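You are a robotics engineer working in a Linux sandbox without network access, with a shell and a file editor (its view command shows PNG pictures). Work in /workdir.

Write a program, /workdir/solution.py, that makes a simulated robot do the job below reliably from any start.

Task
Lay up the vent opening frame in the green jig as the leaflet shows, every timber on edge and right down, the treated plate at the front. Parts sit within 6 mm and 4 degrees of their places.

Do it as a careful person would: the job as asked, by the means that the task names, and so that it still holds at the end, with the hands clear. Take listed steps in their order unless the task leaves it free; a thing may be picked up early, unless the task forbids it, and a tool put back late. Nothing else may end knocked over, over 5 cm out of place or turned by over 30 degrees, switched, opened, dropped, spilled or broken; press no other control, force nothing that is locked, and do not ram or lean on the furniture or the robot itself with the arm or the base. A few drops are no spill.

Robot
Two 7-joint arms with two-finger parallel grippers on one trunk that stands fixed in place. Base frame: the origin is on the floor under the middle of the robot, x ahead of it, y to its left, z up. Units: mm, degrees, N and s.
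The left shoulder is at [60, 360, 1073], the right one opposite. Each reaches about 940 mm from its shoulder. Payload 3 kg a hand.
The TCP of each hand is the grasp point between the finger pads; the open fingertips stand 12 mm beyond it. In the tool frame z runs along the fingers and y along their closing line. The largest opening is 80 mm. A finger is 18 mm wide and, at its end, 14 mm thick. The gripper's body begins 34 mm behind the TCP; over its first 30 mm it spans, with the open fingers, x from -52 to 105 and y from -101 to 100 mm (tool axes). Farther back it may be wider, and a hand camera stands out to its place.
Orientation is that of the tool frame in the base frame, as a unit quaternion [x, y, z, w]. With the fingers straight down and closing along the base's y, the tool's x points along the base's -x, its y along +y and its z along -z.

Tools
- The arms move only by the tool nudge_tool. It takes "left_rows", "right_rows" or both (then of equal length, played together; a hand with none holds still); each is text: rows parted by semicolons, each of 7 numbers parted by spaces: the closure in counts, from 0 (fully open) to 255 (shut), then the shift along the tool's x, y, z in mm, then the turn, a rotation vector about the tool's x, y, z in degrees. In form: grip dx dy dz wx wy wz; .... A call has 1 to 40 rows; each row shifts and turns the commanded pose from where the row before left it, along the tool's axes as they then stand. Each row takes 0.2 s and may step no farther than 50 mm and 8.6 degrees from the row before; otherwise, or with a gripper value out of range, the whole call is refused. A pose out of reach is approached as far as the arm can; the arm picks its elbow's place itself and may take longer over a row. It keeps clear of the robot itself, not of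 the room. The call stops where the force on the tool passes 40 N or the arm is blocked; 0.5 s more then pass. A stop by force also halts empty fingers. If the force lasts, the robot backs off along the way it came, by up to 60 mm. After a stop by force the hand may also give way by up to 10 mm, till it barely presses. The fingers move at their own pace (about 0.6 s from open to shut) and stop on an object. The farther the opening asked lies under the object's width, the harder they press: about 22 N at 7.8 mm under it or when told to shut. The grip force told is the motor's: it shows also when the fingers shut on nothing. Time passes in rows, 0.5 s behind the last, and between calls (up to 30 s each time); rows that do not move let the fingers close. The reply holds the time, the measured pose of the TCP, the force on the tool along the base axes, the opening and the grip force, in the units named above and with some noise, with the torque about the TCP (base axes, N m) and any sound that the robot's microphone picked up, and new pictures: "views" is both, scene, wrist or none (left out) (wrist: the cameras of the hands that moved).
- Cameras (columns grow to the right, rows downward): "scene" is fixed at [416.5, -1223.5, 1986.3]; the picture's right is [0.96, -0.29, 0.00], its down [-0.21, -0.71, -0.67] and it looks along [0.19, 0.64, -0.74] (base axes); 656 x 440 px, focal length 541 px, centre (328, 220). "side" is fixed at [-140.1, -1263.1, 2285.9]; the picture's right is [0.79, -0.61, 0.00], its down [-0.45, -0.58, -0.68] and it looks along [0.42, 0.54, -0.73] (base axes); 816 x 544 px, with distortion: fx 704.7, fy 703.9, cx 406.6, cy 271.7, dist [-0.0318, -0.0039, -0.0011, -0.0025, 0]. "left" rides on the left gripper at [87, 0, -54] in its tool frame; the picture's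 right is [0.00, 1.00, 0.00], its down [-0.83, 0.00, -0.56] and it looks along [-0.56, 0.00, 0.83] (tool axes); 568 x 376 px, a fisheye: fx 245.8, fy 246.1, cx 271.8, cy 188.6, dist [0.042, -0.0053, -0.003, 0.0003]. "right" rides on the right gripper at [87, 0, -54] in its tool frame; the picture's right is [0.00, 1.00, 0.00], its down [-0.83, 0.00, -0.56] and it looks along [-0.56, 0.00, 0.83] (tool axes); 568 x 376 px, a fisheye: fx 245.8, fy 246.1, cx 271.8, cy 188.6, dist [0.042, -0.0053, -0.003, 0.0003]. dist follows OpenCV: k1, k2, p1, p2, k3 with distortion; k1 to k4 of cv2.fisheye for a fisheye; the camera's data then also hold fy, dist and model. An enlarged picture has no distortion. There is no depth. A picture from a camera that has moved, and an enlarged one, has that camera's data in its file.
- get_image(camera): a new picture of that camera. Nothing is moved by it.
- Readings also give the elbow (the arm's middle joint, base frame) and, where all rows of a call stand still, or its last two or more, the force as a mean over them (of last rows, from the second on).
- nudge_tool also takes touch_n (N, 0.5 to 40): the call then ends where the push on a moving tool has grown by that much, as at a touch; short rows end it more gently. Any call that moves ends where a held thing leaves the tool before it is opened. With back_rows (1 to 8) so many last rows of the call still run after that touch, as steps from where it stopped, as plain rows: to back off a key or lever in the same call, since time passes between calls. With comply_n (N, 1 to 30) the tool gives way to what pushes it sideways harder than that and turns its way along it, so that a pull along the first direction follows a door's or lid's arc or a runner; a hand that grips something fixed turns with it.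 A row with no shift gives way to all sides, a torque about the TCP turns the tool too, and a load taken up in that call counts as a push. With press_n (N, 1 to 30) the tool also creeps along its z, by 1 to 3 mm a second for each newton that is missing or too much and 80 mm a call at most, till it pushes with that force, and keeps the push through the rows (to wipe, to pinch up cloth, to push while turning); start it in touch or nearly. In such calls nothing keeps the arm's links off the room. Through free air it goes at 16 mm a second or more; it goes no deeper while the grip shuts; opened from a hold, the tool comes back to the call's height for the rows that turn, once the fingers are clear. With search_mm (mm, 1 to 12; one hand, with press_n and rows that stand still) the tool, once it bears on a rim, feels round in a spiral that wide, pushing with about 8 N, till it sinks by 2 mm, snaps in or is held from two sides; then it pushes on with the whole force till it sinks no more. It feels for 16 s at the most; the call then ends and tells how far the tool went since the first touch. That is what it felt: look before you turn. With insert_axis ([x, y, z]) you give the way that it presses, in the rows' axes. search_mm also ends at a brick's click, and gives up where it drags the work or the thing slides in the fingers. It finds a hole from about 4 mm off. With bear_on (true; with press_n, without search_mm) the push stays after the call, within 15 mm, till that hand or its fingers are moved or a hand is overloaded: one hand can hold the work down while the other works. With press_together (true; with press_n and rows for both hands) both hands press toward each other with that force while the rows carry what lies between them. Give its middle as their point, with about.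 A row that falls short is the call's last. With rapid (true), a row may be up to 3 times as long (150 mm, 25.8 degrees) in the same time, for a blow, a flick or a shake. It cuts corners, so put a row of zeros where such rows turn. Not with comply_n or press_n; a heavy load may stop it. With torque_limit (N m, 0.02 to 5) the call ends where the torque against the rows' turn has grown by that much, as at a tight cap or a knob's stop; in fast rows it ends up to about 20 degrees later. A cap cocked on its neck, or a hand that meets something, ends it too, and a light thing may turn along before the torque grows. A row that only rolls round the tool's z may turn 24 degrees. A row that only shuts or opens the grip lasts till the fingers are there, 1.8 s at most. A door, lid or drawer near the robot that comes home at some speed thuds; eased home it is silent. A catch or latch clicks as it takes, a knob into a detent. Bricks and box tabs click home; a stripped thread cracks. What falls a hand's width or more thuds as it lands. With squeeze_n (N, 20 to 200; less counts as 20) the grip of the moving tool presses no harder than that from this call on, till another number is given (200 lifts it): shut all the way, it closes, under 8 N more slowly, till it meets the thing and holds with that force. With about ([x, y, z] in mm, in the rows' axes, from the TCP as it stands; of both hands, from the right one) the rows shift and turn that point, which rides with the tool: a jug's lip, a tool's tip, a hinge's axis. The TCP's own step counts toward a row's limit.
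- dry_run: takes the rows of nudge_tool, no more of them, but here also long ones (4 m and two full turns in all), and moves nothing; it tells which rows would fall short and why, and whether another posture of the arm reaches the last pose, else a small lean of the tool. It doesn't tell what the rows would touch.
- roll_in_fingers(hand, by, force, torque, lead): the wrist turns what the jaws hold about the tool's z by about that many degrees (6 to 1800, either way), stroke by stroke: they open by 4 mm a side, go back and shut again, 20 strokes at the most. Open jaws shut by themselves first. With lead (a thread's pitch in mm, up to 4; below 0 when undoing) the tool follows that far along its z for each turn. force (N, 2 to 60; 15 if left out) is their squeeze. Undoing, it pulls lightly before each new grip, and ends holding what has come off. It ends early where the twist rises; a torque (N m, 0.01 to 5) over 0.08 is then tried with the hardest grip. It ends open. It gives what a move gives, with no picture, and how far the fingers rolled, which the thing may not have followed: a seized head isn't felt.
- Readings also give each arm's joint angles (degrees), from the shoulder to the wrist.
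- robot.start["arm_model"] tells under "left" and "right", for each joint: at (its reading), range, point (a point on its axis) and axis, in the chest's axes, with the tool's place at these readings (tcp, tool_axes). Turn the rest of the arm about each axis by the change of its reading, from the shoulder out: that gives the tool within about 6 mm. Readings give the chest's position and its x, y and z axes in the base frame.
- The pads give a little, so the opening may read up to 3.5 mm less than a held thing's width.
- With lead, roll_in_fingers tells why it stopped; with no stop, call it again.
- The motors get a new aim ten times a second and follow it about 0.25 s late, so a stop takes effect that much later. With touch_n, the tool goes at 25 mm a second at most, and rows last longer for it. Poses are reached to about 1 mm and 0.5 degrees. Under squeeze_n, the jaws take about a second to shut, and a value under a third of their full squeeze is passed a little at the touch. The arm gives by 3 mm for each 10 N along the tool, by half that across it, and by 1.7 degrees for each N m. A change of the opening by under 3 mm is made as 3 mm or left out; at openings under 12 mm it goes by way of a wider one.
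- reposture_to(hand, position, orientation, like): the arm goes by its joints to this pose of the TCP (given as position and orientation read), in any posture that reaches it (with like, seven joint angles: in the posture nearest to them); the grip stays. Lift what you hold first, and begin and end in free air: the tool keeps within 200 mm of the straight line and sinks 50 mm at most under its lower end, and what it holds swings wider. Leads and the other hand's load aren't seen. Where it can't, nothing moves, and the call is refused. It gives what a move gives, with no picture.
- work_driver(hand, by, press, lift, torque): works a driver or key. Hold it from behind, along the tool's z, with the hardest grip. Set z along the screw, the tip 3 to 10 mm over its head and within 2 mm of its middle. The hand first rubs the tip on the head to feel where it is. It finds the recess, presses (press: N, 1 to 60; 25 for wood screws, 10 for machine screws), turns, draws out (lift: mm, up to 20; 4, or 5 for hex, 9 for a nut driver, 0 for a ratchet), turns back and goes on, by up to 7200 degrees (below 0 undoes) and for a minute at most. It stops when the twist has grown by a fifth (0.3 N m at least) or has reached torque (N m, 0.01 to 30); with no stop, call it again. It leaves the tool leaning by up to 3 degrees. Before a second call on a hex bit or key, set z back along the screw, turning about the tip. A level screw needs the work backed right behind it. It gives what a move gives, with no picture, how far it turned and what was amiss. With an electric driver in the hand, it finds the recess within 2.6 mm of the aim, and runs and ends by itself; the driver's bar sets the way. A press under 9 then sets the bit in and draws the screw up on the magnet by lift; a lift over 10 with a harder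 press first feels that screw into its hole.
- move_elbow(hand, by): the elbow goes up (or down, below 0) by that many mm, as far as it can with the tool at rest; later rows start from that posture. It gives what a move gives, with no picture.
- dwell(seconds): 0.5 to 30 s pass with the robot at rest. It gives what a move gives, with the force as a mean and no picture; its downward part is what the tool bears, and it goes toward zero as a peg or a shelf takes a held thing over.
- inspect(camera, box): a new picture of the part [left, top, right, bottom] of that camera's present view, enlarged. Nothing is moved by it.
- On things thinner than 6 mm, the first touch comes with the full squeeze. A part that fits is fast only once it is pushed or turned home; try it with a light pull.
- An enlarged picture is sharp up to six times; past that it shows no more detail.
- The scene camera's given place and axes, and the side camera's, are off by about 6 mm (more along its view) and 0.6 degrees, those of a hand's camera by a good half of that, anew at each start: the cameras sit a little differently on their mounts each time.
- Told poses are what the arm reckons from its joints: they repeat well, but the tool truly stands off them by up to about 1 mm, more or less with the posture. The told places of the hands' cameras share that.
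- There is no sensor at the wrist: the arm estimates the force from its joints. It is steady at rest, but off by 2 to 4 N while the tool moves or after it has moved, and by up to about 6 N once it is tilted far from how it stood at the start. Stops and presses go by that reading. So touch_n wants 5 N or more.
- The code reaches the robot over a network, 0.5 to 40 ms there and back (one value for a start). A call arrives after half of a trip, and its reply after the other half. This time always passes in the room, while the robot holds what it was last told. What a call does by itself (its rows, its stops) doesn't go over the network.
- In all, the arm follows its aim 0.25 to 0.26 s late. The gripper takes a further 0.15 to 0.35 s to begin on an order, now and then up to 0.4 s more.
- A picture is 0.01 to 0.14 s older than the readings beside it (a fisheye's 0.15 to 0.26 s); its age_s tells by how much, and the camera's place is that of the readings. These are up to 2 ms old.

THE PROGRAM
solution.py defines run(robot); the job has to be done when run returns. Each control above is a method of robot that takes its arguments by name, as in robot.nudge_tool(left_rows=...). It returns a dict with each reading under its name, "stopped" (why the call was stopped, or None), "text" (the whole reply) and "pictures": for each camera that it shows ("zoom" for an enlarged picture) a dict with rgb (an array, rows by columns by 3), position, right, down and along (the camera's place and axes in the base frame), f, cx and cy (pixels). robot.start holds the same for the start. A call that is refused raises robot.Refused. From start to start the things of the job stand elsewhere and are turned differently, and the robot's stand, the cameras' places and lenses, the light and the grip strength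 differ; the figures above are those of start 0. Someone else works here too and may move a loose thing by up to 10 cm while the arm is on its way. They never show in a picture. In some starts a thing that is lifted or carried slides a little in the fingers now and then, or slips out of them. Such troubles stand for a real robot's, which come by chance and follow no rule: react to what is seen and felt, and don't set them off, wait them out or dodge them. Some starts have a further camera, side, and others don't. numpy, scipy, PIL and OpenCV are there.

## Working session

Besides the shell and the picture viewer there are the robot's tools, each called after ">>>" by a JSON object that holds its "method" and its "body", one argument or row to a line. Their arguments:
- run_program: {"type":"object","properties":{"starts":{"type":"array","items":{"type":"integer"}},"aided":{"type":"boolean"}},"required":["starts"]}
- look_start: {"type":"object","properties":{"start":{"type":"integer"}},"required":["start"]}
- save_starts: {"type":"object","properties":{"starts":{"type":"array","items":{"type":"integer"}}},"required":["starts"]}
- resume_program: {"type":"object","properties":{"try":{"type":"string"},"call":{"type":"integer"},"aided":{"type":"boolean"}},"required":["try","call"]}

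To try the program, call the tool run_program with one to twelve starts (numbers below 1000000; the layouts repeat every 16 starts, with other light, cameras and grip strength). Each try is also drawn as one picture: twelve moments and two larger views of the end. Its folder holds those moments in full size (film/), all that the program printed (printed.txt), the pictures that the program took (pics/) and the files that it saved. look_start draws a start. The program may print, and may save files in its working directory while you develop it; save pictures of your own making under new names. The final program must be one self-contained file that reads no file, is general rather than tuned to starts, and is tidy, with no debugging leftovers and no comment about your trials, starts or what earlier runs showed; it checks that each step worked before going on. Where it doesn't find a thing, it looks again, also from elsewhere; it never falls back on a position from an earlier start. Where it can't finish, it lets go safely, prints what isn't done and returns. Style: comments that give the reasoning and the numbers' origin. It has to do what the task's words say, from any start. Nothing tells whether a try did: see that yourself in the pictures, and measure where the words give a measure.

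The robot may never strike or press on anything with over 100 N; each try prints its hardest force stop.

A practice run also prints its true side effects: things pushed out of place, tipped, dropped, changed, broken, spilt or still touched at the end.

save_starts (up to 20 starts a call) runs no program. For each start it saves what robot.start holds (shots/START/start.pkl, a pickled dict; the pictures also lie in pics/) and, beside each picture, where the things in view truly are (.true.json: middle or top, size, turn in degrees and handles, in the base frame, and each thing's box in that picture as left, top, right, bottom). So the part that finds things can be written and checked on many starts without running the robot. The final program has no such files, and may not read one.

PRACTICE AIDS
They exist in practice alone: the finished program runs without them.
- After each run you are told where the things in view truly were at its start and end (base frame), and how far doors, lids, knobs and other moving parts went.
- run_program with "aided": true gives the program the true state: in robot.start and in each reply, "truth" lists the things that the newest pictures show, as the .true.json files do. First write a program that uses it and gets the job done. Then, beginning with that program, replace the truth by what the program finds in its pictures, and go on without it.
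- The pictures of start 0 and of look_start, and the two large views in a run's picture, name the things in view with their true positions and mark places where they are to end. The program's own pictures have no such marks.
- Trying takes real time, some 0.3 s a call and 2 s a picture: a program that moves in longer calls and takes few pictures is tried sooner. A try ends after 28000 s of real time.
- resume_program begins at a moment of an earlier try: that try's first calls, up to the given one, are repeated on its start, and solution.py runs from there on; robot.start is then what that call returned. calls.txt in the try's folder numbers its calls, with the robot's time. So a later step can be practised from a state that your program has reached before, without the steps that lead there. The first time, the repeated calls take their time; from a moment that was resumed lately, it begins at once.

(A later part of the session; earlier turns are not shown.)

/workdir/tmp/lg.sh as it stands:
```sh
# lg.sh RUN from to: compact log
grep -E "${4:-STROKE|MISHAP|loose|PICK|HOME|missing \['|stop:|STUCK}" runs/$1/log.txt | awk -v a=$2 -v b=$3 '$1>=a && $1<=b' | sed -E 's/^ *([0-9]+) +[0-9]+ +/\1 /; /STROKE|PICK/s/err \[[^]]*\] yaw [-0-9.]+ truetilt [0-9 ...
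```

```bash
cd /workdir; sed -n 1,300p src/g_job.py
```

```text
# ---------------------------------------------------------------- the job

MOVES = 90                      # the most moves to make before giving up


def cheapest(moves):
    return min(filter(None, moves), key=lambda move: move.cost, default=None)


class Job:
    def __init__(self, robot):
        self.arms = [Arm(robot, "right"), Arm(robot, "left")]
        self.timbers = []       # those whose place is known, apart from one in a hand
        self.leaflet = None
        self.area = None        # corners of the part of the bench on which timbers stood
        self.parked = set()
        self.made = []          # for each move so far: the timber, the tool at it, and its goal
        self.unclear = []       # timbers that a close look failed to show
        self.patience = 0       # the highest cost of a stroke that is still worth a try

    # ------------------------------------------------------------ moving about

    def height(self):
        """A height at which the empty hand clears everything, even with a lean."""
        return max([HIGH] + [t.heights()[1] for t in self.timbers]) + 55

    def park(self, arm):
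        """Takes the arm up and out to its side, where the other one never comes."""
        if arm not in self.parked:
            rest = arm.frame.inv() @ Pose(PARKING[arm.name], DOWN)
            try:
                arm.travel(rest, min(max(self.height(), arm.pose.p[2] + 40), rest.p[2]))
            except Mishap:
                if not arm.wound_up():
                    raise
            if arm.wound_up():
                arm.unwind()
            self.parked.add(arm)

    def use(self, arm):
        self.park(next(other for other in self.arms if other is not arm))
        if arm.wound_up():
            self.park(arm)
        self.parked.discard(arm)
        return arm

    def nearest(self, place):
        return min(self.arms, key=lambda arm: np.linalg.norm(arm.shoulder - place))

    def others(self, timber):
        return [t for t in self.timbers if t is not timber]

    def solids(self, timber=None):
        """All that the hand and this timber must keep clear of."""
        return FIXED + [self.leaflet] + self.others(timber)

    # ------------------------------------------------------------ getting to know the bench

    def find_jig(self, arm):
        """The jig's frame within some mm, from views down onto the bench."""
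        for x, y in ((560, -150), (560, 0), (560, -350), (680, -150)):
            R = DOWN @ turn(Y, 10)
            arm.travel(Pose(np.array([x, y, 1250]) - R @ MOUNT.p, R), 0)
            frame = spot_jig(arm.picture(), heights=range(740, 901, 20))
            if frame:
                return frame
        raise Stuck("the jig wasn't found")

    def calibrate(self, arm):
        """Fixes the jig's frame for this arm, and the error of its camera's mount.

        Views with the hand turned both ways tell the two apart; a touch gives the height.
        """
        views = []
        for x, y, z, twist, lean in ((-130, 60, 330, 0, 10), (-130, 150, 210, 0, 0),
                                     (-110, 90, 210, 90, 0), (-40, 170, 320, 90, 10),
                                     (30, 130, 300, 180, 5), (20, 150, 230, 180, 10)):
            R = turn(Z, -arm.side * twist) @ DOWN @ turn(Y, lean)
            arm.travel(Pose((x, arm.side * y, z) - R @ MOUNT.p, R), self.height())
            views.append(arm.picture())
        arm.frame, arm.error, _ = calibrate(views, arm.frame, False)
        above = Pose((16, arm.side * 110, RIM + TIP + 25), turn(Z, -arm.side * 90) @ DOWN)
        arm.opening = 0.0
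        arm.travel(above, self.height())
        if not arm.feel(above.shifted(-50 * Z), force=7, step=2):
            raise Stuck("the jig's vent block wasn't felt where it was seen")
        arm.frame = arm.frame.shifted(Z * (arm.pose.p[2] - RIM - TIP))
        arm.frame, arm.error, miss = calibrate(views, arm.frame, True)
        arm.opening = 80.0
        arm.move(above.shifted(100 * Z))
        if miss > 1.0:          # a good fit misses by 0.3 pixels
            raise Stuck("the jig's edges weren't made out")

    def missing(self):
        kinds = [slot.kind for slot in SLOTS]
        for timber in self.timbers:
            kinds.remove(timber.kind)
        return kinds

    def survey(self, arm):
        """Finds the timbers that stand on this arm's side of the jig."""
        eyes = [(x, arm.side * y, 390) for x, y in
                ((-150, 390), (20, 400), (70, 500), (20, 590), (-150, 570))]
        tops = lattice(range(-280, 361, 80), arm.side * np.arange(300, 681, 76), [BENCH + HIGH])
        views = arm.scan(eyes, tops, self.height())
        region = Box.spanning(-400, 400, arm.side * 270, arm.side * 720, BENCH - 5, 140)
        self.timbers += search(self.missing(), views, region, self.timbers, False)

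    def rescan(self, place):
        """Looks round a place, to check the timbers known there and find those that are missing."""
        arm = self.use(self.nearest(place))
        arm.opening = 80.0
        region = Box(Pose((*place[:2], 140)), (380, 380, 165))
        foot, span = place * (1, 1, 0), range(-270, 271, 90)
        eyes = [foot + (x, y, 400) for x, y in ((-110, -90), (50, -80), (-20, 0), (50, 80), (-110, 90))]
        views = arm.scan(eyes, foot + lattice(span, span, [HIGH]), 320)
        doubted = [t for t in self.timbers if self.recheck(t, views) is False
                   or backing(t, views, JIG + self.others(t)) < -0.15]
        self.timbers = [t for t in self.timbers if t not in doubted]
        if self.missing():
            self.timbers += search(self.missing(), views, region, self.timbers, True, doubted)
        # One that was only covered by another is still where it was.
        for timber in doubted:
            if (timber.kind in self.missing() and gaps([timber], FIXED + self.timbers).min() > -5
                    and self.recheck(timber, views) is not False):
                self.timbers.append(timber)

    def recheck(self, timber, views):
        """Whether the views show the timber about where it was; None if they show too little."""
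        blockers = JIG + self.others(timber)
        top = timber.corners()[np.argsort(timber.corners()[:, 2])[4:]]
        if (sum(view.shows(top, blockers) for view in views) > 1).sum() < 4:
            return None
        return self.refit(timber, views)

    def refit(self, timber, views):
        """Takes the timber's pose from the views, and tells whether they show it about there."""
        axis = abs(timber.pose.R[2]).argmax()
        free = [(axis + 1) % 3, (axis + 2) % 3, axis + 3] if timber.level() else range(6)
        fitted, clarity = refine(timber, views, JIG + self.others(timber), (9, 6, 4, 2.5), free, 32)
        seen = bool(clarity > CLEAR and same_place(timber, fitted, 10))
        if seen:
            timber.pose = fitted.pose
        return seen

    def find_missing(self, place=None):
        """Looks at the place, then all over the bench, till all twelve timbers are known."""
        if place is not None:
            self.rescan(place)
        places = [np.array([x, y, 0.0]) for x in (-100, 120) for y in range(-600, 601, 240)]
        for other in sorted(places, key=lambda p: np.linalg.norm(p - (0 if place is None else place))):
            if self.missing():
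                self.rescan(other)
        if self.missing():
            raise Stuck("not found: " + ", ".join(self.missing()))

    # ------------------------------------------------------------ one timber

    def confirm(self, timber, views):
        """Makes sure of a timber before it is touched.

        One that isn't seen is searched for. If that finds it at the same place, its edges are
        merely faint.
        """
        if not (self.refit(timber, views) or any(same_place(timber, t, 10) for t in self.unclear)):
            self.timbers.remove(timber)
            self.unclear.append(timber)
            raise Mishap("a timber isn't where it was", timber.pose.p)

    def close_views(self, arm, timber):
        """Views from above the timber's near end, and from both its sides if it doesn't stand."""
        top = timber.heights()[1]
        ends = timber.pose.apply(np.outer((-1, 1), X * timber.half[0])) + Z * timber.extent(Z) / 2
        end = min(ends, key=lambda point: np.linalg.norm(point - arm.shoulder))
        eyes = [np.array([*end[:2], top + 150])]
        if timber.tilt() > 0.5:
            across = unit(np.cross(Z, timber.pose.R[:, 0]))
            eyes += [timber.pose.p + 230 * Z + side * 70 * across for side in (-1, 1)]
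        return [arm.look(eye, [end, timber.pose.p], self.height()) for eye in eyes]

    def pick(self, plan):
        """Looks at the timber closely and grips it."""
        arm, timber = self.use(plan.arm), plan.timber
        arm.opening = plan.grasp.opening
        views = self.close_views(arm, timber)
        self.refit(timber, views)
        up = (timber.pose @ face_up(timber)[0]).R[:, 2]
        arm.travel(plan.contact().shifted(70 * up), self.height())
        self.confirm(timber, views + [arm.picture()])
        arm.move(plan.contact().shifted(40 * up))
        self.timbers.remove(timber)
        if arm.feel(plan.contact(), force=12):
            raise Mishap("the fingers met something", timber.pose.p)
        arm.take(timber)

    def carry(self, plan):
        """Takes the held timber to above its goal."""
        arm = plan.arm
        way = route(arm, arm.carried(), arm.held.pose.inv(), plan.goal, self.solids())
        if way is None:
            raise Mishap("there is no way to carry a timber", arm.pose.p)
        arm.move(arm.holding(way[0]), step=20)
        arm.check_hold()
        arm.move(*map(arm.holding, way), step=22, spin=6)

    def set_down(self, plan):
        arm = plan.arm
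        arm.check_hold()
        arm.move(arm.holding(plan.goal.shifted(16 * Z)), step=20)
        arm.feel(arm.holding(plan.goal.shifted(-3 * Z)), force=10, step=3)
        timber = arm.let_go(plan.grasp.opening)
        self.timbers.append(timber.at(Pose([*timber.pose.p[:2], plan.goal.p[2]], plan.goal.R)))
        arm.move(arm.pose.shifted(60 * Z), step=15)

    def insert(self, plan):
        """Sets the timber in one end first, pushes that end home, and lowers the other.

        That finds the slot from 2.5 mm off lengthwise; sideways the chamfers guide it by 3 mm.
        """
        arm, slot = plan.arm, plan.slot
        opening = min(arm.held.extent(Y) + 10 + 3 * plan.roll, 80)
        sideways = np.cross(Z, slot.toward)
        snug = 0.0 if slot.tilt else 1.0     # a cripple stays pushed against the sole plate
        shift = np.zeros(3)

        def at(*place):
            pose = slot.posed(plan.flip, plan.roll, *place)
            return arm.holding(pose.shifted(shift - plan.short * slot.home))

        for miss in (0, 2, -2, 0):
            shift = shift @ slot.toward * slot.toward + miss * sideways
            arm.check_hold()
            arm.move(at(slot.entry + DIP + 4, -4, -slot.aside, slot.tilt), step=15)
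            deep = slot.entry - DIP
            stopped = arm.feel(at(deep, -4, -slot.aside, slot.tilt), at(deep, 2.5, -slot.aside, slot.tilt),
                               at(deep, 2.5, -slot.aside, 0), at(deep - 5, snug, -slot.aside, 0),
                               at(deep - 8, snug, 0.5, 0), force=25, step=3, spin=0.6)
            swing = arm.check_hold(stopped)
            if abs(swing) > 2.5 and slot.tilt:
                # It has caught at one end, so it belongs nearer to the other, now lower one.
                shift -= 2 * slot.toward * np.sign(arm.carried().pose.R[:, 0] @ slot.toward
                                                   * arm.carried().pose.R[2, 0])
            elif not stopped:
                height = release_height(at(0, snug, 0.5), self.solids(), opening)
                if arm.feel(at(height or -1.5, snug, 0.5), force=18):
                    arm.check_hold(True)
                # A cripple isn't looked at in the fingers, so it may hang lower than reckoned.
                if arm.carried().pose.p[2] - HIGH / 2 < height + plan.roll / 3 + (22 if snug else 6):
                    break
            arm.move(arm.pose.shifted(Z * (slot.entry + DIP + 4 - arm.carried().heights()[0])), step=10)
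        else:
            raise Mishap(f"the {slot.kind} doesn't go into its place", slot.box.pose.p)
        timber = arm.let_go(opening)
        self.timbers.append(timber.at(slot.box.pose.shifted(-plan.short * slot.home)))
        arm.move(arm.pose.shifted(60 * Z), step=15)
        if not plan.short:
            self.examine(arm, self.timbers[-1])

    def reach_in(self, stroke, start):
        """Takes the shut fingers down to where a stroke starts."""
        arm = self.use(stroke.arm)
        arm.opening = 0.0
        clear = max(stroke.timber.heights()[1], HIGH) + TIP + 15
        arm.travel(start.shifted(Z * max(clear - start.p[2], 10)), self.height())
        if arm.feel(start, force=12):
            raise Mishap("the fingers met something", stroke.timber.pose.p)
        return arm

    def push_home(self, stroke, slot):
        """Slides a timber against what it is to lie beside."""
        arm = self.reach_in(stroke, stroke.path[0])
        arm.feel(stroke.path[-1], force=16, step=3)
        arm.move(arm.pose.shifted(-6 * slot.home), arm.pose.shifted(90 * Z - 6 * slot.home), step=15)
        arm.opening, stroke.timber.pose = 80.0, slot.box.pose
        self.examine(arm, stroke.timber)

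    def stroke(self, stroke):
        """Tips or slides a timber, and looks what has come of it."""
        arm, timber, planned = self.use(stroke.arm), stroke.timber, stroke.timber.pose
        arm.opening = 80.0
        self.confirm(timber, self.close_views(arm, timber))
        start, touch, *rest = (timber.pose @ planned.inv() @ pose for pose in stroke.path)
        self.reach_in(stroke, start)
        way = unit(touch.p - start.p)
        if arm.feel(touch.shifted(4 * way), force=5, step=2):
            rest = [pose.shifted(way * ((arm.pose.p - touch.p) @ way)) for pose in rest]
        if stroke.press:
            arm.play([np.zeros(6)] * 3 + arm.rows(rest, 4, 2), press_n=stroke.press)
        else:
            arm.play(arm.rows(rest, 3, 2))
        arm.play(arm.rows([arm.pose.shifted(100 * Z)], 12, 2))
        self.find_missing(stroke.end())

    def examine(self, arm, timber):
        """Measures from both sides how a timber has come to rest in its slot."""
        middle, across = timber.pose.p * (1, 1, 0), timber.pose.R[:, 1]
        top = timber.corners()[1::2]
        height = HIGH + max(170, 1.1 * timber.half[0])
        views = [arm.look(middle + side * 60 * across + height * Z, top, self.height()) for side in (-1, 1)]
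```

```bash
cd /workdir; sed -n 300,545p src/g_job.py; cat tmp/dbg.py
```

```text
        views = [arm.look(middle + side * 60 * across + height * Z, top, self.height()) for side in (-1, 1)]
        blockers = JIG + self.others(timber)
        fitted, clarity = refine(timber, views, blockers, (5, 4, 2.5), (0, 1, 2, 4, 5), 32)
        if clarity < CLEAR or not any(slot.holds(fitted) for slot in SLOTS):
            self.timbers.remove(timber)
            raise Mishap("a timber doesn't sit as it should", timber.pose.p)
        timber.pose = Pose([*fitted.pose.p[:2], HIGH / 2], turn(Z, fitted.pose.heading()))

    # ------------------------------------------------------------ the order of work

    def loose(self):
        return [t for t in self.timbers if not any(slot.holds(t) for slot in SLOTS)]

    def open_slots(self):
        return [slot for slot in SLOTS if not any(map(slot.holds, self.timbers))]

    def worn(self, move):
        """An extra cost for a move like one that has been made before, so that others get a turn."""
        tool, end = move.contact(), move.end()
        return sum(45 * np.exp(-np.linalg.norm(tool.p - made.p) / 100 - np.linalg.norm(tool.R - made.R) / 2
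                               - np.linalg.norm(end - ended) / 40)
                   for timber, made, ended in self.made
                   if timber.kind == move.timber.kind and same_place(timber, move.timber, 30))

    def best_carry(self, plans, solids, useful=lambda plan: True):
        """The cheapest useful plan for which there is a route; a high route costs more."""
        best = None
        plans = [plan._replace(cost=plan.cost + worn) for plan in plans
                 if (worn := self.worn(plan)) < self.patience + 40]
        for plan in sorted(plans, key=lambda plan: plan.cost)[:60]:
            if best and plan.cost >= best.cost - 5:
                break
            way = route(plan.arm, plan.timber, plan.grasp.tool, plan.goal, solids)
            if way and useful(plan):
                cost = plan.cost + 0.5 * max(way[0].p[2] - 1.5 * HIGH - HEADROOM, 0)
                best = plan._replace(cost=cost) if not best or cost < best.cost else best
        return best

    def best_stroke(self, strokes):
        """The cheapest of the strokes that keep the timber on the bench and off the leaflet."""
        def astray(timber):
            low, high = self.area + ((-20, -40), (20, 40))
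            return (np.linalg.norm(timber.pose.p[:2] - np.clip(timber.pose.p[:2], low, high))
                    + max(15 - gaps([timber], [self.leaflet]).min(), 0))

        best = cheapest(stroke._replace(cost=stroke.cost + self.worn(stroke)) for stroke in strokes
                        if astray(stroke.sweep[-1]) <= astray(stroke.timber))
        return best if best and best.cost < self.patience else None

    def slot_plans(self, timber, slots, solids):
        if timber.tilt() < 55:
            for arm in self.arms:
                options = grasps(arm, timber, solids)
                for slot in slots:
                    yield from into_slot(arm, timber, options, slot, solids)

    def put_aside(self, timber, solids, keep, helper, useful=lambda spot: True, stand=False):
        """A plan to put the timber down on a useful spot outside the room that is to be kept.

        To stand a cripple up, the hand leans by 45 degrees one way, and then the other.
        """
        leans = (-45, 45) if stand else LEANS
        options = [(arm, grasps(arm, timber, solids, leans)) for arm in self.arms]
        if not any(found for _, found in options):
            return None
        spots = free_spots(timber.at(Pose(timber.pose.p)) if stand else timber, solids + keep, self.area, helper)
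        plans = [plan for arm, found in options for plan in onto_spots(arm, timber, found, spots, solids)]
        return self.best_carry(plans, solids, lambda plan: useful(timber.at(plan.goal)))

    def tipping(self, timber, solids):
        """A move that stands a fallen timber up. Only a cripple fits the jaws as it lies."""
        if timber.kind == "cripple":
            return self.put_aside(timber, solids, FRAME, self.nearest(timber.pose.p), stand=True)
        return self.best_stroke(s for arm in self.arms for s in tippings(arm, timber, solids))

    def direct(self, timber, slots, solids, keep):
        """A move that takes the timber to one of the slots or, with none, out of the way."""
        if slots:
            return self.best_carry(self.slot_plans(timber, slots, solids), solids)
        return self.put_aside(timber, solids, keep, self.nearest(timber.pose.p))

    def indirect(self, timber, slots, solids, keep):
        """A move that brings a direct one nearer: to stand the timber up, hand it over or slide it."""
        def grip(spot):
            return cheapest(Carry(grasp.cost, arm, spot, grasp, spot.pose)
                            for arm in self.arms for grasp in grasps(arm, spot, solids)[:1])

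        gripped = grip(timber)
        fallen = timber.tilt() > 55 or (timber.tilt() > 6 and not gripped)
        if fallen and (move := self.tipping(timber, solids)):
            return move
        if gripped:
            helper = self.nearest((slots[0].box if slots else timber).pose.p)
            return slots and self.put_aside(timber, solids, keep, helper, lambda spot: (
                self.tipping(spot, solids) if fallen else any(self.slot_plans(spot, slots, solids))))
        tries = []
        for way, travel in sorted(shifts(timber, solids), key=lambda shift: shift[1]):
            # A standing timber would topple if it were dragged sideways by its top.
            slide = pushes if not fallen and timber.extent(way) < HIGH * 1.5 else drags
            move = self.best_stroke(s for arm in self.arms for s in slide(arm, timber, way, travel, solids))
            if move:
                after = timber.shifted((travel - 2) * way)
                later = grip(after) or (fallen and self.tipping(after, solids))
                if later:
                    return move._replace(later=later.room())
                tries.append(move._replace(cost=move.cost + 0.1 * np.linalg.norm(
                    after.pose.p - self.nearest(after.pose.p).shoulder)))
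        # As a last resort any slide will do, best toward the robot: it may settle another way.
        return cheapest(tries) if self.patience > 100 else None

    def solve(self, timbers, slots, keep, busy=()):
        """The next move for one of the timbers, or else for as few as can be of those in its way."""
        targets = timbers + [slot.box for slot in slots]
        near = [t for t in self.loose() if t not in busy and gaps([t], targets).min() < 110]
        near.sort(key=lambda t: gaps([t], targets).min())
        for gone in (list(some) for size in range(4) for some in itertools.combinations(near[:6], size)):
            for method in (self.direct, self.indirect):
                move = cheapest(method(t, slots, [s for s in self.solids(t) if s not in gone], keep)
                                for t in timbers if t not in gone)
                if move and gone:
                    move = self.solve(gone, [], keep + move.room(), [*busy, move.timber])
                if move:
                    return move
        return None

    def next_move(self):
        """What to do toward filling a slot of the leaflet's next step, and the slot for a push."""
        waiting = self.open_slots()
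        slots = [slot for slot in waiting if slot.step == waiting[0].step]
        for slot, timber in itertools.product(SLOTS, self.timbers):
            short = slot.lacks(timber)
            # It is pushed 3 mm past its place, to take up the play of the joints behind it.
            if short and (slot in waiting and timber in self.loose() or slot.holds(timber)
                          and gaps([timber], [s.shaft for s in slots]).min() < -2.5):
                stroke = self.best_stroke(s for arm in self.arms for s in pushes(
                    arm, timber, slot.home, short + 3, self.solids(timber)))
                if stroke:
                    return stroke, slot
        # What has fallen into the jig is seen to first, before it is built in.
        shafts = [slot.shaft for slot in waiting]
        for timber in sorted(self.loose(), key=lambda t: -t.heights()[1]):
            if gaps([timber], shafts).min() < -2.5 or (timber.tilt() > 6 and gaps([timber], FRAME).min() < 0):
                wanted = timber.kind == slots[0].kind
                move = wanted and self.solve([timber], slots, shafts) or self.solve([timber], [], shafts)
                if move:
                    return move, None
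        # A cripple far back takes a leaning hand, for which the finished frame leaves no room.
        for timber in self.loose():
            if timber.kind == "cripple" and not any(grasps(arm, timber, FIXED + FRAME) for arm in self.arms):
                move = timber.tilt() < 6 and self.direct(timber, [], self.solids(timber), FRAME)
                if move:
                    return move, None
        return self.solve([t for t in self.loose() if t.kind == slots[0].kind], slots, shafts), None

    def advance(self):
        for timber in self.timbers:
            timber.pose = upright(timber)
        for self.patience in (50, 95, 200):
            move, slot = self.next_move()
            if move:
                break
        else:
            raise Stuck(f"no {self.open_slots()[0].kind} can be got to its place")
        self.made.append((move.timber.at(move.timber.pose), move.contact(), move.end()))
        if slot:
            self.push_home(move, slot)
        elif isinstance(move, Stroke):
            self.stroke(move)
        else:
            self.pick(move)
            self.carry(move)
            (self.insert if move.slot else self.set_down)(move)

    def put_back(self, arm):
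        """Puts a timber that is still in the hand on a free spot, or else straight down."""
        timber, solids = arm.carried(), self.solids()
        grasp = Grasp(0, arm.held.pose.inv(), min(arm.width + 14, 80))
        spots = free_spots(timber, solids + FRAME, self.area, arm)
        plan = self.best_carry(onto_spots(arm, timber, [grasp], spots, solids), solids)
        with contextlib.suppress(Mishap):
            if plan:
                self.carry(plan)
                self.set_down(plan)
        if arm.held:
            arm.feel(arm.pose.shifted(Z * (BENCH - 3 - arm.carried().heights()[0])), force=10)
            arm.held = None

    def withdraw(self):
        """After a mishap: frees the hand at work and takes it up."""
        for arm in self.arms:
            if arm not in self.parked:
                if arm.held:
                    self.put_back(arm)
                if arm.opening == 0 and arm.width > 5:
                    arm.grip(min(arm.width + 10, 80))
                arm.play(arm.rows([arm.pose.shifted(Z * max(200 - arm.pose.p[2], 20))], 15, 5))

    def get_ready(self):
        """Finds the jig, the leaflet and the timbers."""
        right, left = self.arms
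        right.frame = left.frame = self.find_jig(self.use(right))
        for arm in self.arms:
            arm.frame = right.frame
            self.calibrate(self.use(arm))
            self.survey(arm)
        behind = lattice((250, 450), (-220, 50, 320), (0, 150))
        self.leaflet = find_leaflet(left.scan([(-80, 200, 400), (-80, 0, 400)], behind, 200))
        self.find_missing()
        middles = np.array([t.pose.p[:2] for t in self.timbers])
        self.area = np.array([middles.min(0) + (20, 0), middles.max(0)])

    def work(self):
        """Fills the slots. Sixteen moves do it when nothing goes wrong."""
        doubt = None            # a place to look at before going on
        for _ in range(MOVES):
            try:
                if doubt is not None:
                    self.withdraw()
                    self.find_missing(doubt)
                    doubt = None
                if not self.open_slots():
                    return
                self.advance()
            except Mishap as mishap:
                print("Looking again, as", mishap)
                doubt = mishap.place
        raise Stuck("too many moves have failed")


def run(robot):
    job = Job(robot)
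    troubles = (Stuck, Mishap, robot.Refused)
    try:
        job.get_ready()
        job.work()
    except troubles as trouble:
        print("Stopped, as", trouble)
        with contextlib.suppress(*troubles):
            job.withdraw()
    for arm in job.arms:
        with contextlib.suppress(*troubles):
            job.park(arm)
    if job.open_slots():
        print("Not in place:", ", ".join(slot.kind for slot in job.open_slots()))
    else:
        print("The frame is laid up.")


# ======== development wrapper (not part of the solution)
import pickle as _pk, time as _tm, sys as _sys, traceback as _tb
np.set_printoptions(suppress=True, linewidth=220, precision=1)
_K={'treated sole plate':'sole plate','top plate':'top plate','king stud':'king stud','header piece':'header','jack stud':'jack stud','cripple block':'cripple','rough sill':'sill'}
_S={'truth':[],'clock':0,'n':0,'views':[],'short':[],'job':None,'states':[]}
def log(*a,short=False):
    t=' '.join(str(x) for x in a)
    with open('log.txt','a') as f: f.write(f"{_S['n']:4d} {_S['clock']:5.0f} {t}\n")
    if short: _S['short'].append(f"[{_S['n']}] {t}")
class _Proxy:
    def __init__(s,r): s._r=r; s.start=r.start; s.Refused=r.Refused; _S['truth']=r.start.get('truth',[])
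    def __getattr__(s,name):
        def call(**k):
            _S['n']+=1
            r=getattr(s._r,name)(**k)
            if r.get('truth'): _S['truth']=r['truth']
            _S['clock']=r.get('clock',_S['clock']); _S['reply']=r
            for h in('left','right'):
                j=r.get(h+'_joint angles')
                if j is not None and (h+'_rows' in k or k.get('hand')==h):
                    w=max(abs(j[0]),abs(j[2]),abs(j[4]))
                    if abs(w-_S.get(h,0))>20 and max(w,_S.get(h,0))>70 or name=='reposture_to': log('   joints',name[:5],h,np.round(j),np.round(r[h+'_position']))
                    if abs(w-_S.get(h,0))>20: _S[h]=w
            if r.get('stopped'): log('   stop:',r['stopped'][:110], np.array(r.get('left_wrist_force' if 'left_rows' in k else 'right_wrist_force')))
            if 'out of reach' in r.get('text',''): log('   SHORT',[l for l in r['text'].split('\n') if 'out of reach' in l][0][-90:],short=True)
            snd=[l for l in r.get('text','').split('\n') if 'thud' in l or 'sound' in l.lower()]
            if snd: log('   sound:',snd[0][:100])
            return r
        return call
def _true(t):
    c=[x for x in _S['truth'] if _K.get(x['name'])==t.kind]
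    if not c: return ''
    x=min(c,key=lambda x:np.linalg.norm(np.array(x['centre'])-(710,-150,818)-t.pose.p))
    d=t.pose.p-(np.array(x['centre'])-(710,-150,818))
    return f"err {d} yaw {(t.pose.heading()-x['yaw']+90)%180-90:.1f} truetilt {x['tilt']}"
def _show(t): return f"{t.kind} {t.pose.p} h{t.pose.heading():.1f} t{t.tilt():.1f} {_true(t)}"
def _wrap(owner,name,before=None,after=None):
    f=getattr(owner,name) if not isinstance(owner,dict) else owner[name]
    def g(*a,**k):
        if before: before(*a,**k)
        r=f(*a,**k)
        if after: after(r,*a,**k)
        return r
    if isinstance(owner,dict): owner[name]=g
    else: setattr(owner,name,g)
def _view(r,self,picture,tcp,opening,frame=Pose(),error=np.zeros(6)):
    st=[f.name for f in _tb.extract_stack() if f.name not in('g','<listcomp>','<genexpr>')]
    _S['views'].append(dict(n=_S['n'],meta={k:v for k,v in picture.items() if k!='rgb'},tcp=np.array(tcp),opening=opening,frame=(frame.p,frame.R),error=np.array(error),stack=st[-7:-1],truth=_S['truth']))
_wrap(View,'__init__',after=_view)
def _state(job):
    _S['states'].append(dict(n=_S['n'],timbers=[(t.kind,t.pose.p,t.pose.R) for t in job.timbers],truth=_S['truth'],arms={a.name:(a.frame.p,a.frame.R,a.error,a.aim.p,a.aim.R,a.opening) for a in job.arms},leaflet=job.leaflet and (job.leaflet.pose.p,job.leaflet.pose.R,job.leaflet.half),area=job.area,parked=[a.name for a in job.parked]))
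_wrap(Job,'__init__',after=lambda r,j,*a:_S.update(job=j))
_wrap(Job,'advance',before=_state)
_wrap(Job,'calibrate',after=lambda r,j,a:log('cal',a.name,a.frame.p,round(a.frame.heading(),2),a.error))
_wrap(Job,'survey',after=lambda r,j,a:[log('  seen',_show(t)) for t in j.timbers if t.pose.p[1]*a.side>0])
_wrap(globals(),'find_leaflet',after=lambda r,*a:log('leaflet',(r.pose@Pose((-30,0,0))).apply([(0,210,-148),(0,-210,-148)])[:,:2].round().tolist()))
def _pick(j,p):
    g=p.grasp.tool; M=g.R if g.R[1,1]>0 else turn(Z,180)@g.R
    log(f"PICK {p.arm.name} {_show(p.timber)} d{44.5-g.p[2]:.0f} L{turn_of(DOWN@M)[1]:.0f} u{g.p[0]:.0f} o{p.grasp.opening:.0f} r{p.roll} -> {'slot' if p.slot else 'bench'} {p.goal.p}")
_wrap(Job,'pick',before=_pick)
def _kind(m): return 'drag' if m.press else 'push' if len(m.path)==3 else 'lever' if len(m.path)>9 else 'rake'
_wrap(Job,'stroke',before=lambda j,m:log(f"STROKE {m.arm.name} {_kind(m)} cost {m.cost:.0f} {_show(m.timber)} from {m.path[1].p} to {m.path[-1].p}"))
_wrap(Job,'push_home',before=lambda j,m,s:log(f"HOME {m.arm.name} {_show(m.timber)}"))
# forced drops: the fingers open at a chance moment of a carry
def _carry(j,p):
    _S['drop']=None
    if _S['drops']>0 and _S['rng'].random()<_S['chance'].get(p.timber.kind,_S['chance']['']):
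        a,b=p.timber.pose.p,p.goal.p; _S['drop']=(p.arm,np.linalg.norm((a-b)[:2])*_S['rng'].uniform(0.02,0.8),b); _S['drops']-=1
_wrap(Job,'carry',before=_carry,after=lambda *a:_S.update(drop=None))
_play=Arm.play
def _dropping(arm,rows,**k):
    d=_S.get('drop')
    if d and d[0] is arm and arm.held:
        aim=arm.aim
        for i,row in enumerate(rows):
            aim=aim.nudged(row)
            if np.linalg.norm(((arm.frame.inv()@aim@arm.held.pose).p-d[2])[:2])<d[1]:
                _S['drop']=None; text=arm.words(rows[:i+4])[arm.name+'_rows'].split('; ')[-40:]
                if i+4>40: _play(arm,rows[:i-36]); text=arm.words(rows[i-36:i+4])[arm.name+'_rows'].split('; '); rows=rows[i-36:]; i=36
                c=round(255*(1-min(arm.width+12,80)/80))
                text=[t if n<max(i-2,0) else str(c)+t[3:] for n,t in enumerate(text)]
                arm.read(arm.robot.nudge_tool(**{arm.name+'_rows':'; '.join(text)})); arm.aim=Pose(arm.told.p,arm.told.R)
                place,arm.held=arm.carried().pose.p,None
                raise Mishap('FORCED drop',place)
    return _play(arm,rows,**k)
Arm.play=_dropping
# a timber that is believed to be elsewhere stands for one that has been moved
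def _moved(j,p):
    if _S['moves']>0 and _S['rng'].random()<0.2 and p.timber.tilt()<1 and p.timber.pose.p[2]<30:
        for _ in range(50):
            by=np.append(_S['rng'].uniform(-1,1,2),0)*_S['rng'].choice([20,70]); t=p.timber.shifted(by)
            if gaps([t],JIG+j.others(p.timber)).min()>3: log('FAKE move',by,short=True); p.timber.pose=t.pose; _S['moves']-=1; return
_wrap(Job,'pick',before=_moved)
_S.update(drops=0,moves=0,chance={'':0.35})
_wrap(Arm,'take',after=lambda r,a,t:log('  took',a.width,_S['reply'].get(a.name+'_finger_force'),_show(a.carried())))
_wrap(globals(),'in_fingers',after=lambda r,h,v,*a:log(f"  hold slide {(h.pose.p-r[0].pose.p)@h.pose.R[:,2]:.1f} swing {turn_of(r[0].pose.R@h.pose.R.T)[1]:.1f} score {r[1]:.2f}"))
_wrap(Arm,'feel',after=lambda r,a,*p,**k:log('  feel',r,'tcp',a.pose.p,'F',a.force,_show(a.carried()) if a.held else ''))
def _refine(r,t,v,b=(),spans=None,free=None,most=16):
    who=_sys._getframe(2).f_code.co_name
    if who=='examine': log('  exam',_show(r[0]),f'clarity {r[1]:.2f}')
    if who=='refit' and (len(v)<5 or r[1]<0.3): log('  fit',len(v),_show(r[0]),f'clarity {r[1]:.2f}')
_wrap(globals(),'refine',after=_refine)
_wrap(Job,'rescan',before=lambda j,p:(_state(j),log('RESCAN',p,j.missing())),after=lambda r,j,p:([log('  loose',_show(t)) for t in j.loose() if not t.level() or t.tilt()>1 or t.pose.p[2]>28 or not any(k==t.kind and np.linalg.norm(p-t.pose.p)<3 for k,p,R in _S['states'][-1]['timbers'])],log('  missing',j.missing())))
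_wrap(Mishap,'__init__',before=lambda m,why,place:log('MISHAP',why,np.round(place),short=True))
_wrap(Stuck,'__init__',before=lambda m,*a:log('STUCK',*a,short=True))
_run=run
def run(robot):
    t0=_tm.time(); _S['rng']=np.random.default_rng(int(abs(robot.start['left_position'][0])*100)+_S.get('seed',0))
    try: _run(_Proxy(robot))
    except Exception: log('CRASH',_tb.format_exc()[-900:],short=True)
    _state(_S['job'])
    _pk.dump({k:_S[k] for k in('views','states')},open('dbg.pkl','wb'))
    log('END',f"{_tm.time()-t0:.0f}s real, {len(_S['views'])} views, open {len(_S['job'].open_slots())}",short=True)
    print('\n'.join(_S['short'][-8:]))
```

```bash
cd /workdir; for s in 49 51; do tail -3 runs/044_start$s/log.txt; ls runs/044_start$s; done; echo; sh tmp/lg.sh 044_start48 200 600 | head -90
```

```text
1014  1812    joints nudge right [-142.   32.  127.  116.  -25.   85.   -8.] [ 470. -590. 1200.]
1015  1818    joints repos right [ -8. -18. -18. 118.  -6.  79. -24.] [ 470. -590. 1200.]
1015  1818 END 1524s real, 219 views, open 0
calls.txt
dbg.pkl
film
film.png
log.txt
pics
printed.txt
solution.py
 703  1276   feel False tcp [-52.1  -0.4 103. ] F [ 0.8  0.7 -2.7] sill [-52.1  -0.8  68.7] h90.0 t0.0 err [ 21.9 603.2  42.7] yaw 79.0 truetilt 0
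 711  1291   exam sill [-51.6   0.9  44.5] h-89.9 t0.2 err [ 22.4 604.9  18.5] yaw 79.1 truetilt 0 clarity 0.86
 713  1298 END 1170s real, 153 views, open 0
calls.txt
dbg.pkl
film
film.png
log.txt
pics
printed.txt
solution.py

205 MISHAP FORCED drop [31 -247 167]
225 loose king stud [105 -299 24] h-0 t45 err [-1 -0 -0] yaw -0 truetilt 45
225 PICK left king stud [-160 326 26] h6 t0 d18 L0 u0 o52 r0 -> slot [0 219 174]
235 MISHAP a timber isn't where it was [-161 326 26]
254 loose king stud [105 -299 24] h-0 t45 err [-1 -0 -0] yaw -0 truetilt 45
254 loose king stud [-113 328 26] h6 t0 err [-0 0 0] yaw -1 truetilt 0
254 PICK left king stud [-113 328 26] h6 t0 d18 L0 u0 o52 r0 -> slot [0 219 174]
268 MISHAP FORCED drop [1 219 174]
288 loose king stud [105 -299 24] h-0 t45 err [-1 -0 -0] yaw -0 truetilt 45
288 loose cripple [111 350 26] h161 t0 err [-0 -0 0] yaw -0 truetilt 0
288 loose king stud [-63 373 44] h1 t88 err [-0 0 -0] yaw 0 truetilt 90
288 STROKE right rake cost -0 king stud [105 -299 24] h-0 t45 from [117 -350 25] to [117 -372 7]
324 loose king stud [-63 373 44] h1 t88 err [-0 0 -0] yaw 0 truetilt 90
324 loose king stud [105 -333 26] h179 t0 err [-1 -0 0] yaw 0 truetilt 0
324 PICK right king stud [105 -333 26] h179 t0 d18 L0 u0 o52 r0 -> slot [0 -219 174]
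354 STROKE left drag cost 0 king stud [-63 373 44] h1 t88 from [-70 384 76] to [-71 434 76]
369 stop: stopped in row 10 (left hand): the force on the tool changed by as much as was asked; the commanded pose now l [0 -0 -1]
389 loose king stud [-65 378 42] h0 t90 err [-2 -1 41] yaw -0 truetilt 90
389 STROKE left drag cost 40 king stud [-65 378 42] h0 t90 from [-71 390 75] to [-72 435 75]
422 loose king stud [-63 403 3] h-178 t89 err [-1 -0 2] yaw 0 truetilt 90
422 STROKE left drag cost 0 king stud [-63 403 3] h-178 t89 from [-63 415 36] to [-64 435 36]
461 loose cripple [118 349 26] h164 t0 err [-0 0 0] yaw -0 truetilt 0
461 loose king stud [-63 421 1] h1 t90 err [-1 0 0] yaw 0 truetilt 90
461 STROKE left rake cost 2 king stud [-63 421 1] h1 t90 from [-74 373 33] to [-72 322 10]
480 stop: stopped in row 10 (left hand): the force on the tool changed by as much as was asked; the commanded pose now l [0 -0 0]
500 loose king stud [-62 379 28] h1 t0 err [-1 0 2] yaw -0 truetilt 0
500 PICK left king stud [-62 379 28] h1 t0 d18 L0 u0 o52 r0 -> slot [0 219 174]
514 MISHAP FORCED drop [1 219 175]
534 loose cripple [163 419 1] h-24 t90 err [-1 0 -0] yaw -0 truetilt 90
534 loose king stud [0 351 1] h166 t90 err [-0 0 0] yaw 0 truetilt 90
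534 PICK left jack stud [-100 606 26] h160 t0 d18 L0 u0 o52 r0 -> bench [-163 604 26]
554 PICK left jack stud [-163 604 26] h165 t0 d18 L0 u0 o52 r0 -> bench [-163 604 26]
573 stop: stopped in row 9 (left hand): the force on the tool changed by as much as was asked; the commanded pose now li [-0 0 -3]
575 PICK left jack stud [-163 604 26] h165 t0 d18 L0 u0 o52 r0 -> bench [-163 559 26]
596 PICK left jack stud [-163 559 26] h-150 t0 d18 L0 u0 o52 r0 -> bench [-163 559 26]
```

```bash
cd /workdir; sh tmp/lg.sh 044_start48 596 800 | head -14; cat rv.py; sed -n 1,200p tmp/m_base.py
```

```text
596 PICK left jack stud [-163 559 26] h-150 t0 d18 L0 u0 o52 r0 -> bench [-163 559 26]
617 PICK left jack stud [-163 559 26] h-150 t0 d18 L0 u0 o52 r0 -> bench [-163 604 26]
636 stop: stopped in row 9 (left hand): the force on the tool changed by as much as was asked; the commanded pose now li [1 1 -3]
638 PICK left jack stud [-163 603 26] h165 t0 d18 L-5 u0 o52 r0 -> bench [-163 604 26]
657 stop: stopped in row 9 (left hand): the force on the tool changed by as much as was asked; the commanded pose now li [1 0 -4]
659 PICK left jack stud [-163 604 26] h165 t0 d18 L5 u0 o52 r0 -> bench [-163 559 26]
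680 PICK left jack stud [-163 559 26] h-150 t0 d18 L-5 u0 o52 r0 -> bench [-163 559 26]
701 PICK left jack stud [-163 559 26] h-150 t0 d18 L5 u0 o52 r0 -> bench [-163 604 26]
722 PICK left jack stud [-163 604 26] h165 t0 d18 L-5 u0 o52 r0 -> bench [-183 559 26]
741 stop: stopped in row 9 (left hand): the force on the tool changed by as much as was asked; the commanded pose now li [1 -0 -3]
743 PICK left jack stud [-183 559 26] h-150 t0 d18 L5 u0 o52 r0 -> bench [-183 559 26]
764 PICK left jack stud [-183 559 26] h-150 t0 d18 L-5 u0 o52 r0 -> bench [-183 589 26]
785 PICK left jack stud [-183 589 26] h-150 t0 d18 L0 u0 o52 r0 -> bench [-163 559 26]
# rebuild the Views of a debug run
import pickle,glob,numpy as np,cv2,lib
from data import sheet,draw,KIND,J0
class Run:
    def __init__(s,d):
        s.d=d if '/' in d else 'runs/'+d; D=pickle.load(open(s.d+'/dbg.pkl','rb')); s.views,s.states=D['views'],D['states']
        s.files=sorted(glob.glob(s.d+'/pics/*_zoom.png'),key=lambda f:int(f.split('/')[-1].split('_')[0]))[-len(s.views):]
    def view(s,i):
        d=s.views[i]; pic=dict(d['meta'],rgb=cv2.imread(s.files[i])[:,:,::-1].copy())
        v=lib.View(pic,d['tcp'],d['opening'],lib.Pose(*d['frame']),d['error']); v.rgb=pic['rgb']; v.n=d['n']; v.stack=d['stack']; v.truth=d['truth']; return v
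    def between(s,a,b): return [s.view(i) for i,d in enumerate(s.views) if a<=d['n']<=b]
    def tagged(s,t): return [s.view(i) for i,d in enumerate(s.views) if t in d['stack']]
    def timbers(s,n):
        st=[x for x in s.states if x['n']<=n][-1]; return [lib.Box.timber(k,lib.Pose(p,R)) for k,p,R in st['timbers']]
def label(im,t): cv2.putText(im,str(t),(5,25),0,0.9,(255,255,0),2); return im
if __name__=='__main__':
    import sys
    r=Run(sys.argv[1]); a,b=int(sys.argv[2]),int(sys.argv[3]); V=r.between(a,b); T=r.timbers(int(sys.argv[4])) if len(sys.argv)>4 else []
    sheet([label(draw(v,T),f'{v.n} {v.camera.p.round()}') for v in V],'a',min(len(V),4),420 if len(V)>3 else 540)
def dots(v,t,B=()):
    im=v.rgb.copy(); P,A,one,other,ch=lib.outline(t.kind,32); R=t.pose.R; P=t.pose.apply(P-0.4*ch*(one+other)); s,seen=v.support(P,A@R.T); sight=v.camera.p-P
    seen&=((sight*(one@R.T)).sum(1)>0)|((sight*(other@R.T)).sum(1)>0); seen&=~lib.hidden(P,v.camera.p,B,margin=3,skip=0)
    for q,x in zip(v.project(P)[seen],s[seen]): cv2.circle(im,tuple(q.astype(int).tolist()),3,(255,0,0) if x<.15 else (255,200,0) if x<.4 else (0,160,0),-1)
    return im
# whole job in the mock without slips; keeps the state before every move
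from mock import *
out={}
for s in map(int,sys.argv[1:]):
    t0=time.time(); T,L=layout(s); W=World(T,L,np.random.default_rng(s)); job=attach(W)
    m=np.array([t.pose.p[:2] for t in job.timbers]); job.area=np.array([m.min(0)+(20,0),m.max(0)]); S=[]
    for i in range(30):
        if not job.open_slots(): break
        S.append(pack(W.truth()))
        try: job.advance()
        except Mishap as e: print('  mishap',e,e.place); job.withdraw(); job.find_missing(e.place)
        except Stuck as e: print('  stuck',e); break
    print(s,sum(correct(W)),len(S),f'{W.clock:.0f}s sim {time.time()-t0:.0f}s real peak {W.peak:.0f}',W.events,W.leaf,flush=True)
    pickle.dump(S,open(f'/workdir/tmp/states{s}.pkl','wb'))
```

```bash
cd /workdir; cat tmp/m_rec.py; cat tmp/batch.sh
```

```text
# recovery from saved slip states in the mock
from mock import *
from m_cls import cls
import traceback
def describe(m,slot=None):
    if isinstance(m,Carry): return f"{m.arm.name[0]}{m.timber.kind[:2]}{'' if m.slot else '>%.0f,%.0f'%tuple(m.goal.p[:2])}"
    k='home' if slot else 'drag' if m.press else 'push' if len(m.path)==3 else 'lever' if len(m.path)>9 else 'rake'
    return f"{m.arm.name[0]}{m.timber.kind[:2]}:{k}{m.cost:.0f}"
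def recover(x,seed=0,film=None,limit=14,plan_only=False):
    T0,L=layout(x['s']); W=World(unpack(x['T']),L,np.random.default_rng(seed)); job=attach(W)
    m=np.array([t.pose.p[:2] for t in T0]); job.area=np.array([m.min(0)+(20,0),m.max(0)]); out=[]
    if plan_only: return W,job
    nm=job.next_move
    def next_move():
        mv=nm()
        if not mv[0]: return mv
        out.append(describe(*mv))
        if film is not None: film.append(picture(W.truth(),L,mv[0].timber.pose.p[:2]*(0.5,1),span=650,size=300,label=f"{x.get('k','')} {out[-1]}",extra=hand_boxes(mv[0].contact(),0 if isinstance(mv[0],Stroke) else 50)[:2]))
        return mv
    job.next_move=next_move
    had=sum(any(t.kind==sl.kind and sl.holds(t) for t in unpack(x['before'])) for sl in SLOTS); ok=False
    for i in range(limit):
        T=W.truth()
        if min(t.pose.p[2] for t in T)<-100: out.append('FLOOR'); break
        loose=[t for t in T if not any(sl.holds(t) for sl in SLOTS)]
        if sum(correct(W))>had and all(t.tilt()<2 and t.pose.p[2]<30 for t in loose) or not job.open_slots(): ok=sum(correct(W))>had or all(correct(W)); break
        if sum(correct(W))>had+1 and all(t.tilt()<2 and t.pose.p[2]<30 for t in loose): ok=True; break
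        try: job.advance()
        except Mishap as e:
            out.append('!'+str(e).split()[-1]); job.withdraw()
            try: job.find_missing(e.place)
            except Stuck as e: out.append('LOST'); break
        except Stuck as e: out.append('STUCK '+str(e)); break
        except Exception: out.append(traceback.format_exc()[-400:]); break
    if film is not None: film.append(picture(W.truth(),L,unpack(x['T'])[x['who']].pose.p[:2]*(0.5,1),span=650,size=300,label='end'))
    return ok,out,W
def load(names=('slips0','slips1','slips2','slips3')):
    import os
    S=[x for n in names if os.path.exists(n+'.pkl') for x in pickle.load(open(n+'.pkl','rb'))]
    for k,x in enumerate(S): x['k']=k
    return S
if __name__=='__main__':
    S=load(); film=[] if sys.argv[1]=='film' else None
    for k in map(int,sys.argv[2:]):
        x=S[k]; t0=time.time(); ok,out,W=recover(x,k,film,limit=22); t=unpack(x['T'])[x['who']]
        print(k,'ok' if ok else 'FAIL',f'{time.time()-t0:.0f}s',t.kind[:3],cls(t),'|',' '.join(out),W.events or '','LEAF' if W.leaf else '',flush=True)
    if film: tiles(film[:20],cols=5)
# batch.sh name k...: as par.sh, on a snapshot of lib.py, in the background
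n=$1; shift; mkdir -p /workdir/tmp/snap_$n; cp /workdir/lib.py /workdir/tmp/snap_$n/; export LIBDIR=/workdir/tmp/snap_$n OMP_NUM_THREADS=1
cd /workdir/tmp; : > b_$n.txt
echo "$@" | tr ' ' '\n' | xargs -P ${NP:-2} -I{} sh -c "nice timeout 300 python m_rec.py - {} >> b_$n.txt 2>&1 || echo {} TIMEOUT >> b_$n.txt"
echo done >> b_$n.txt
```

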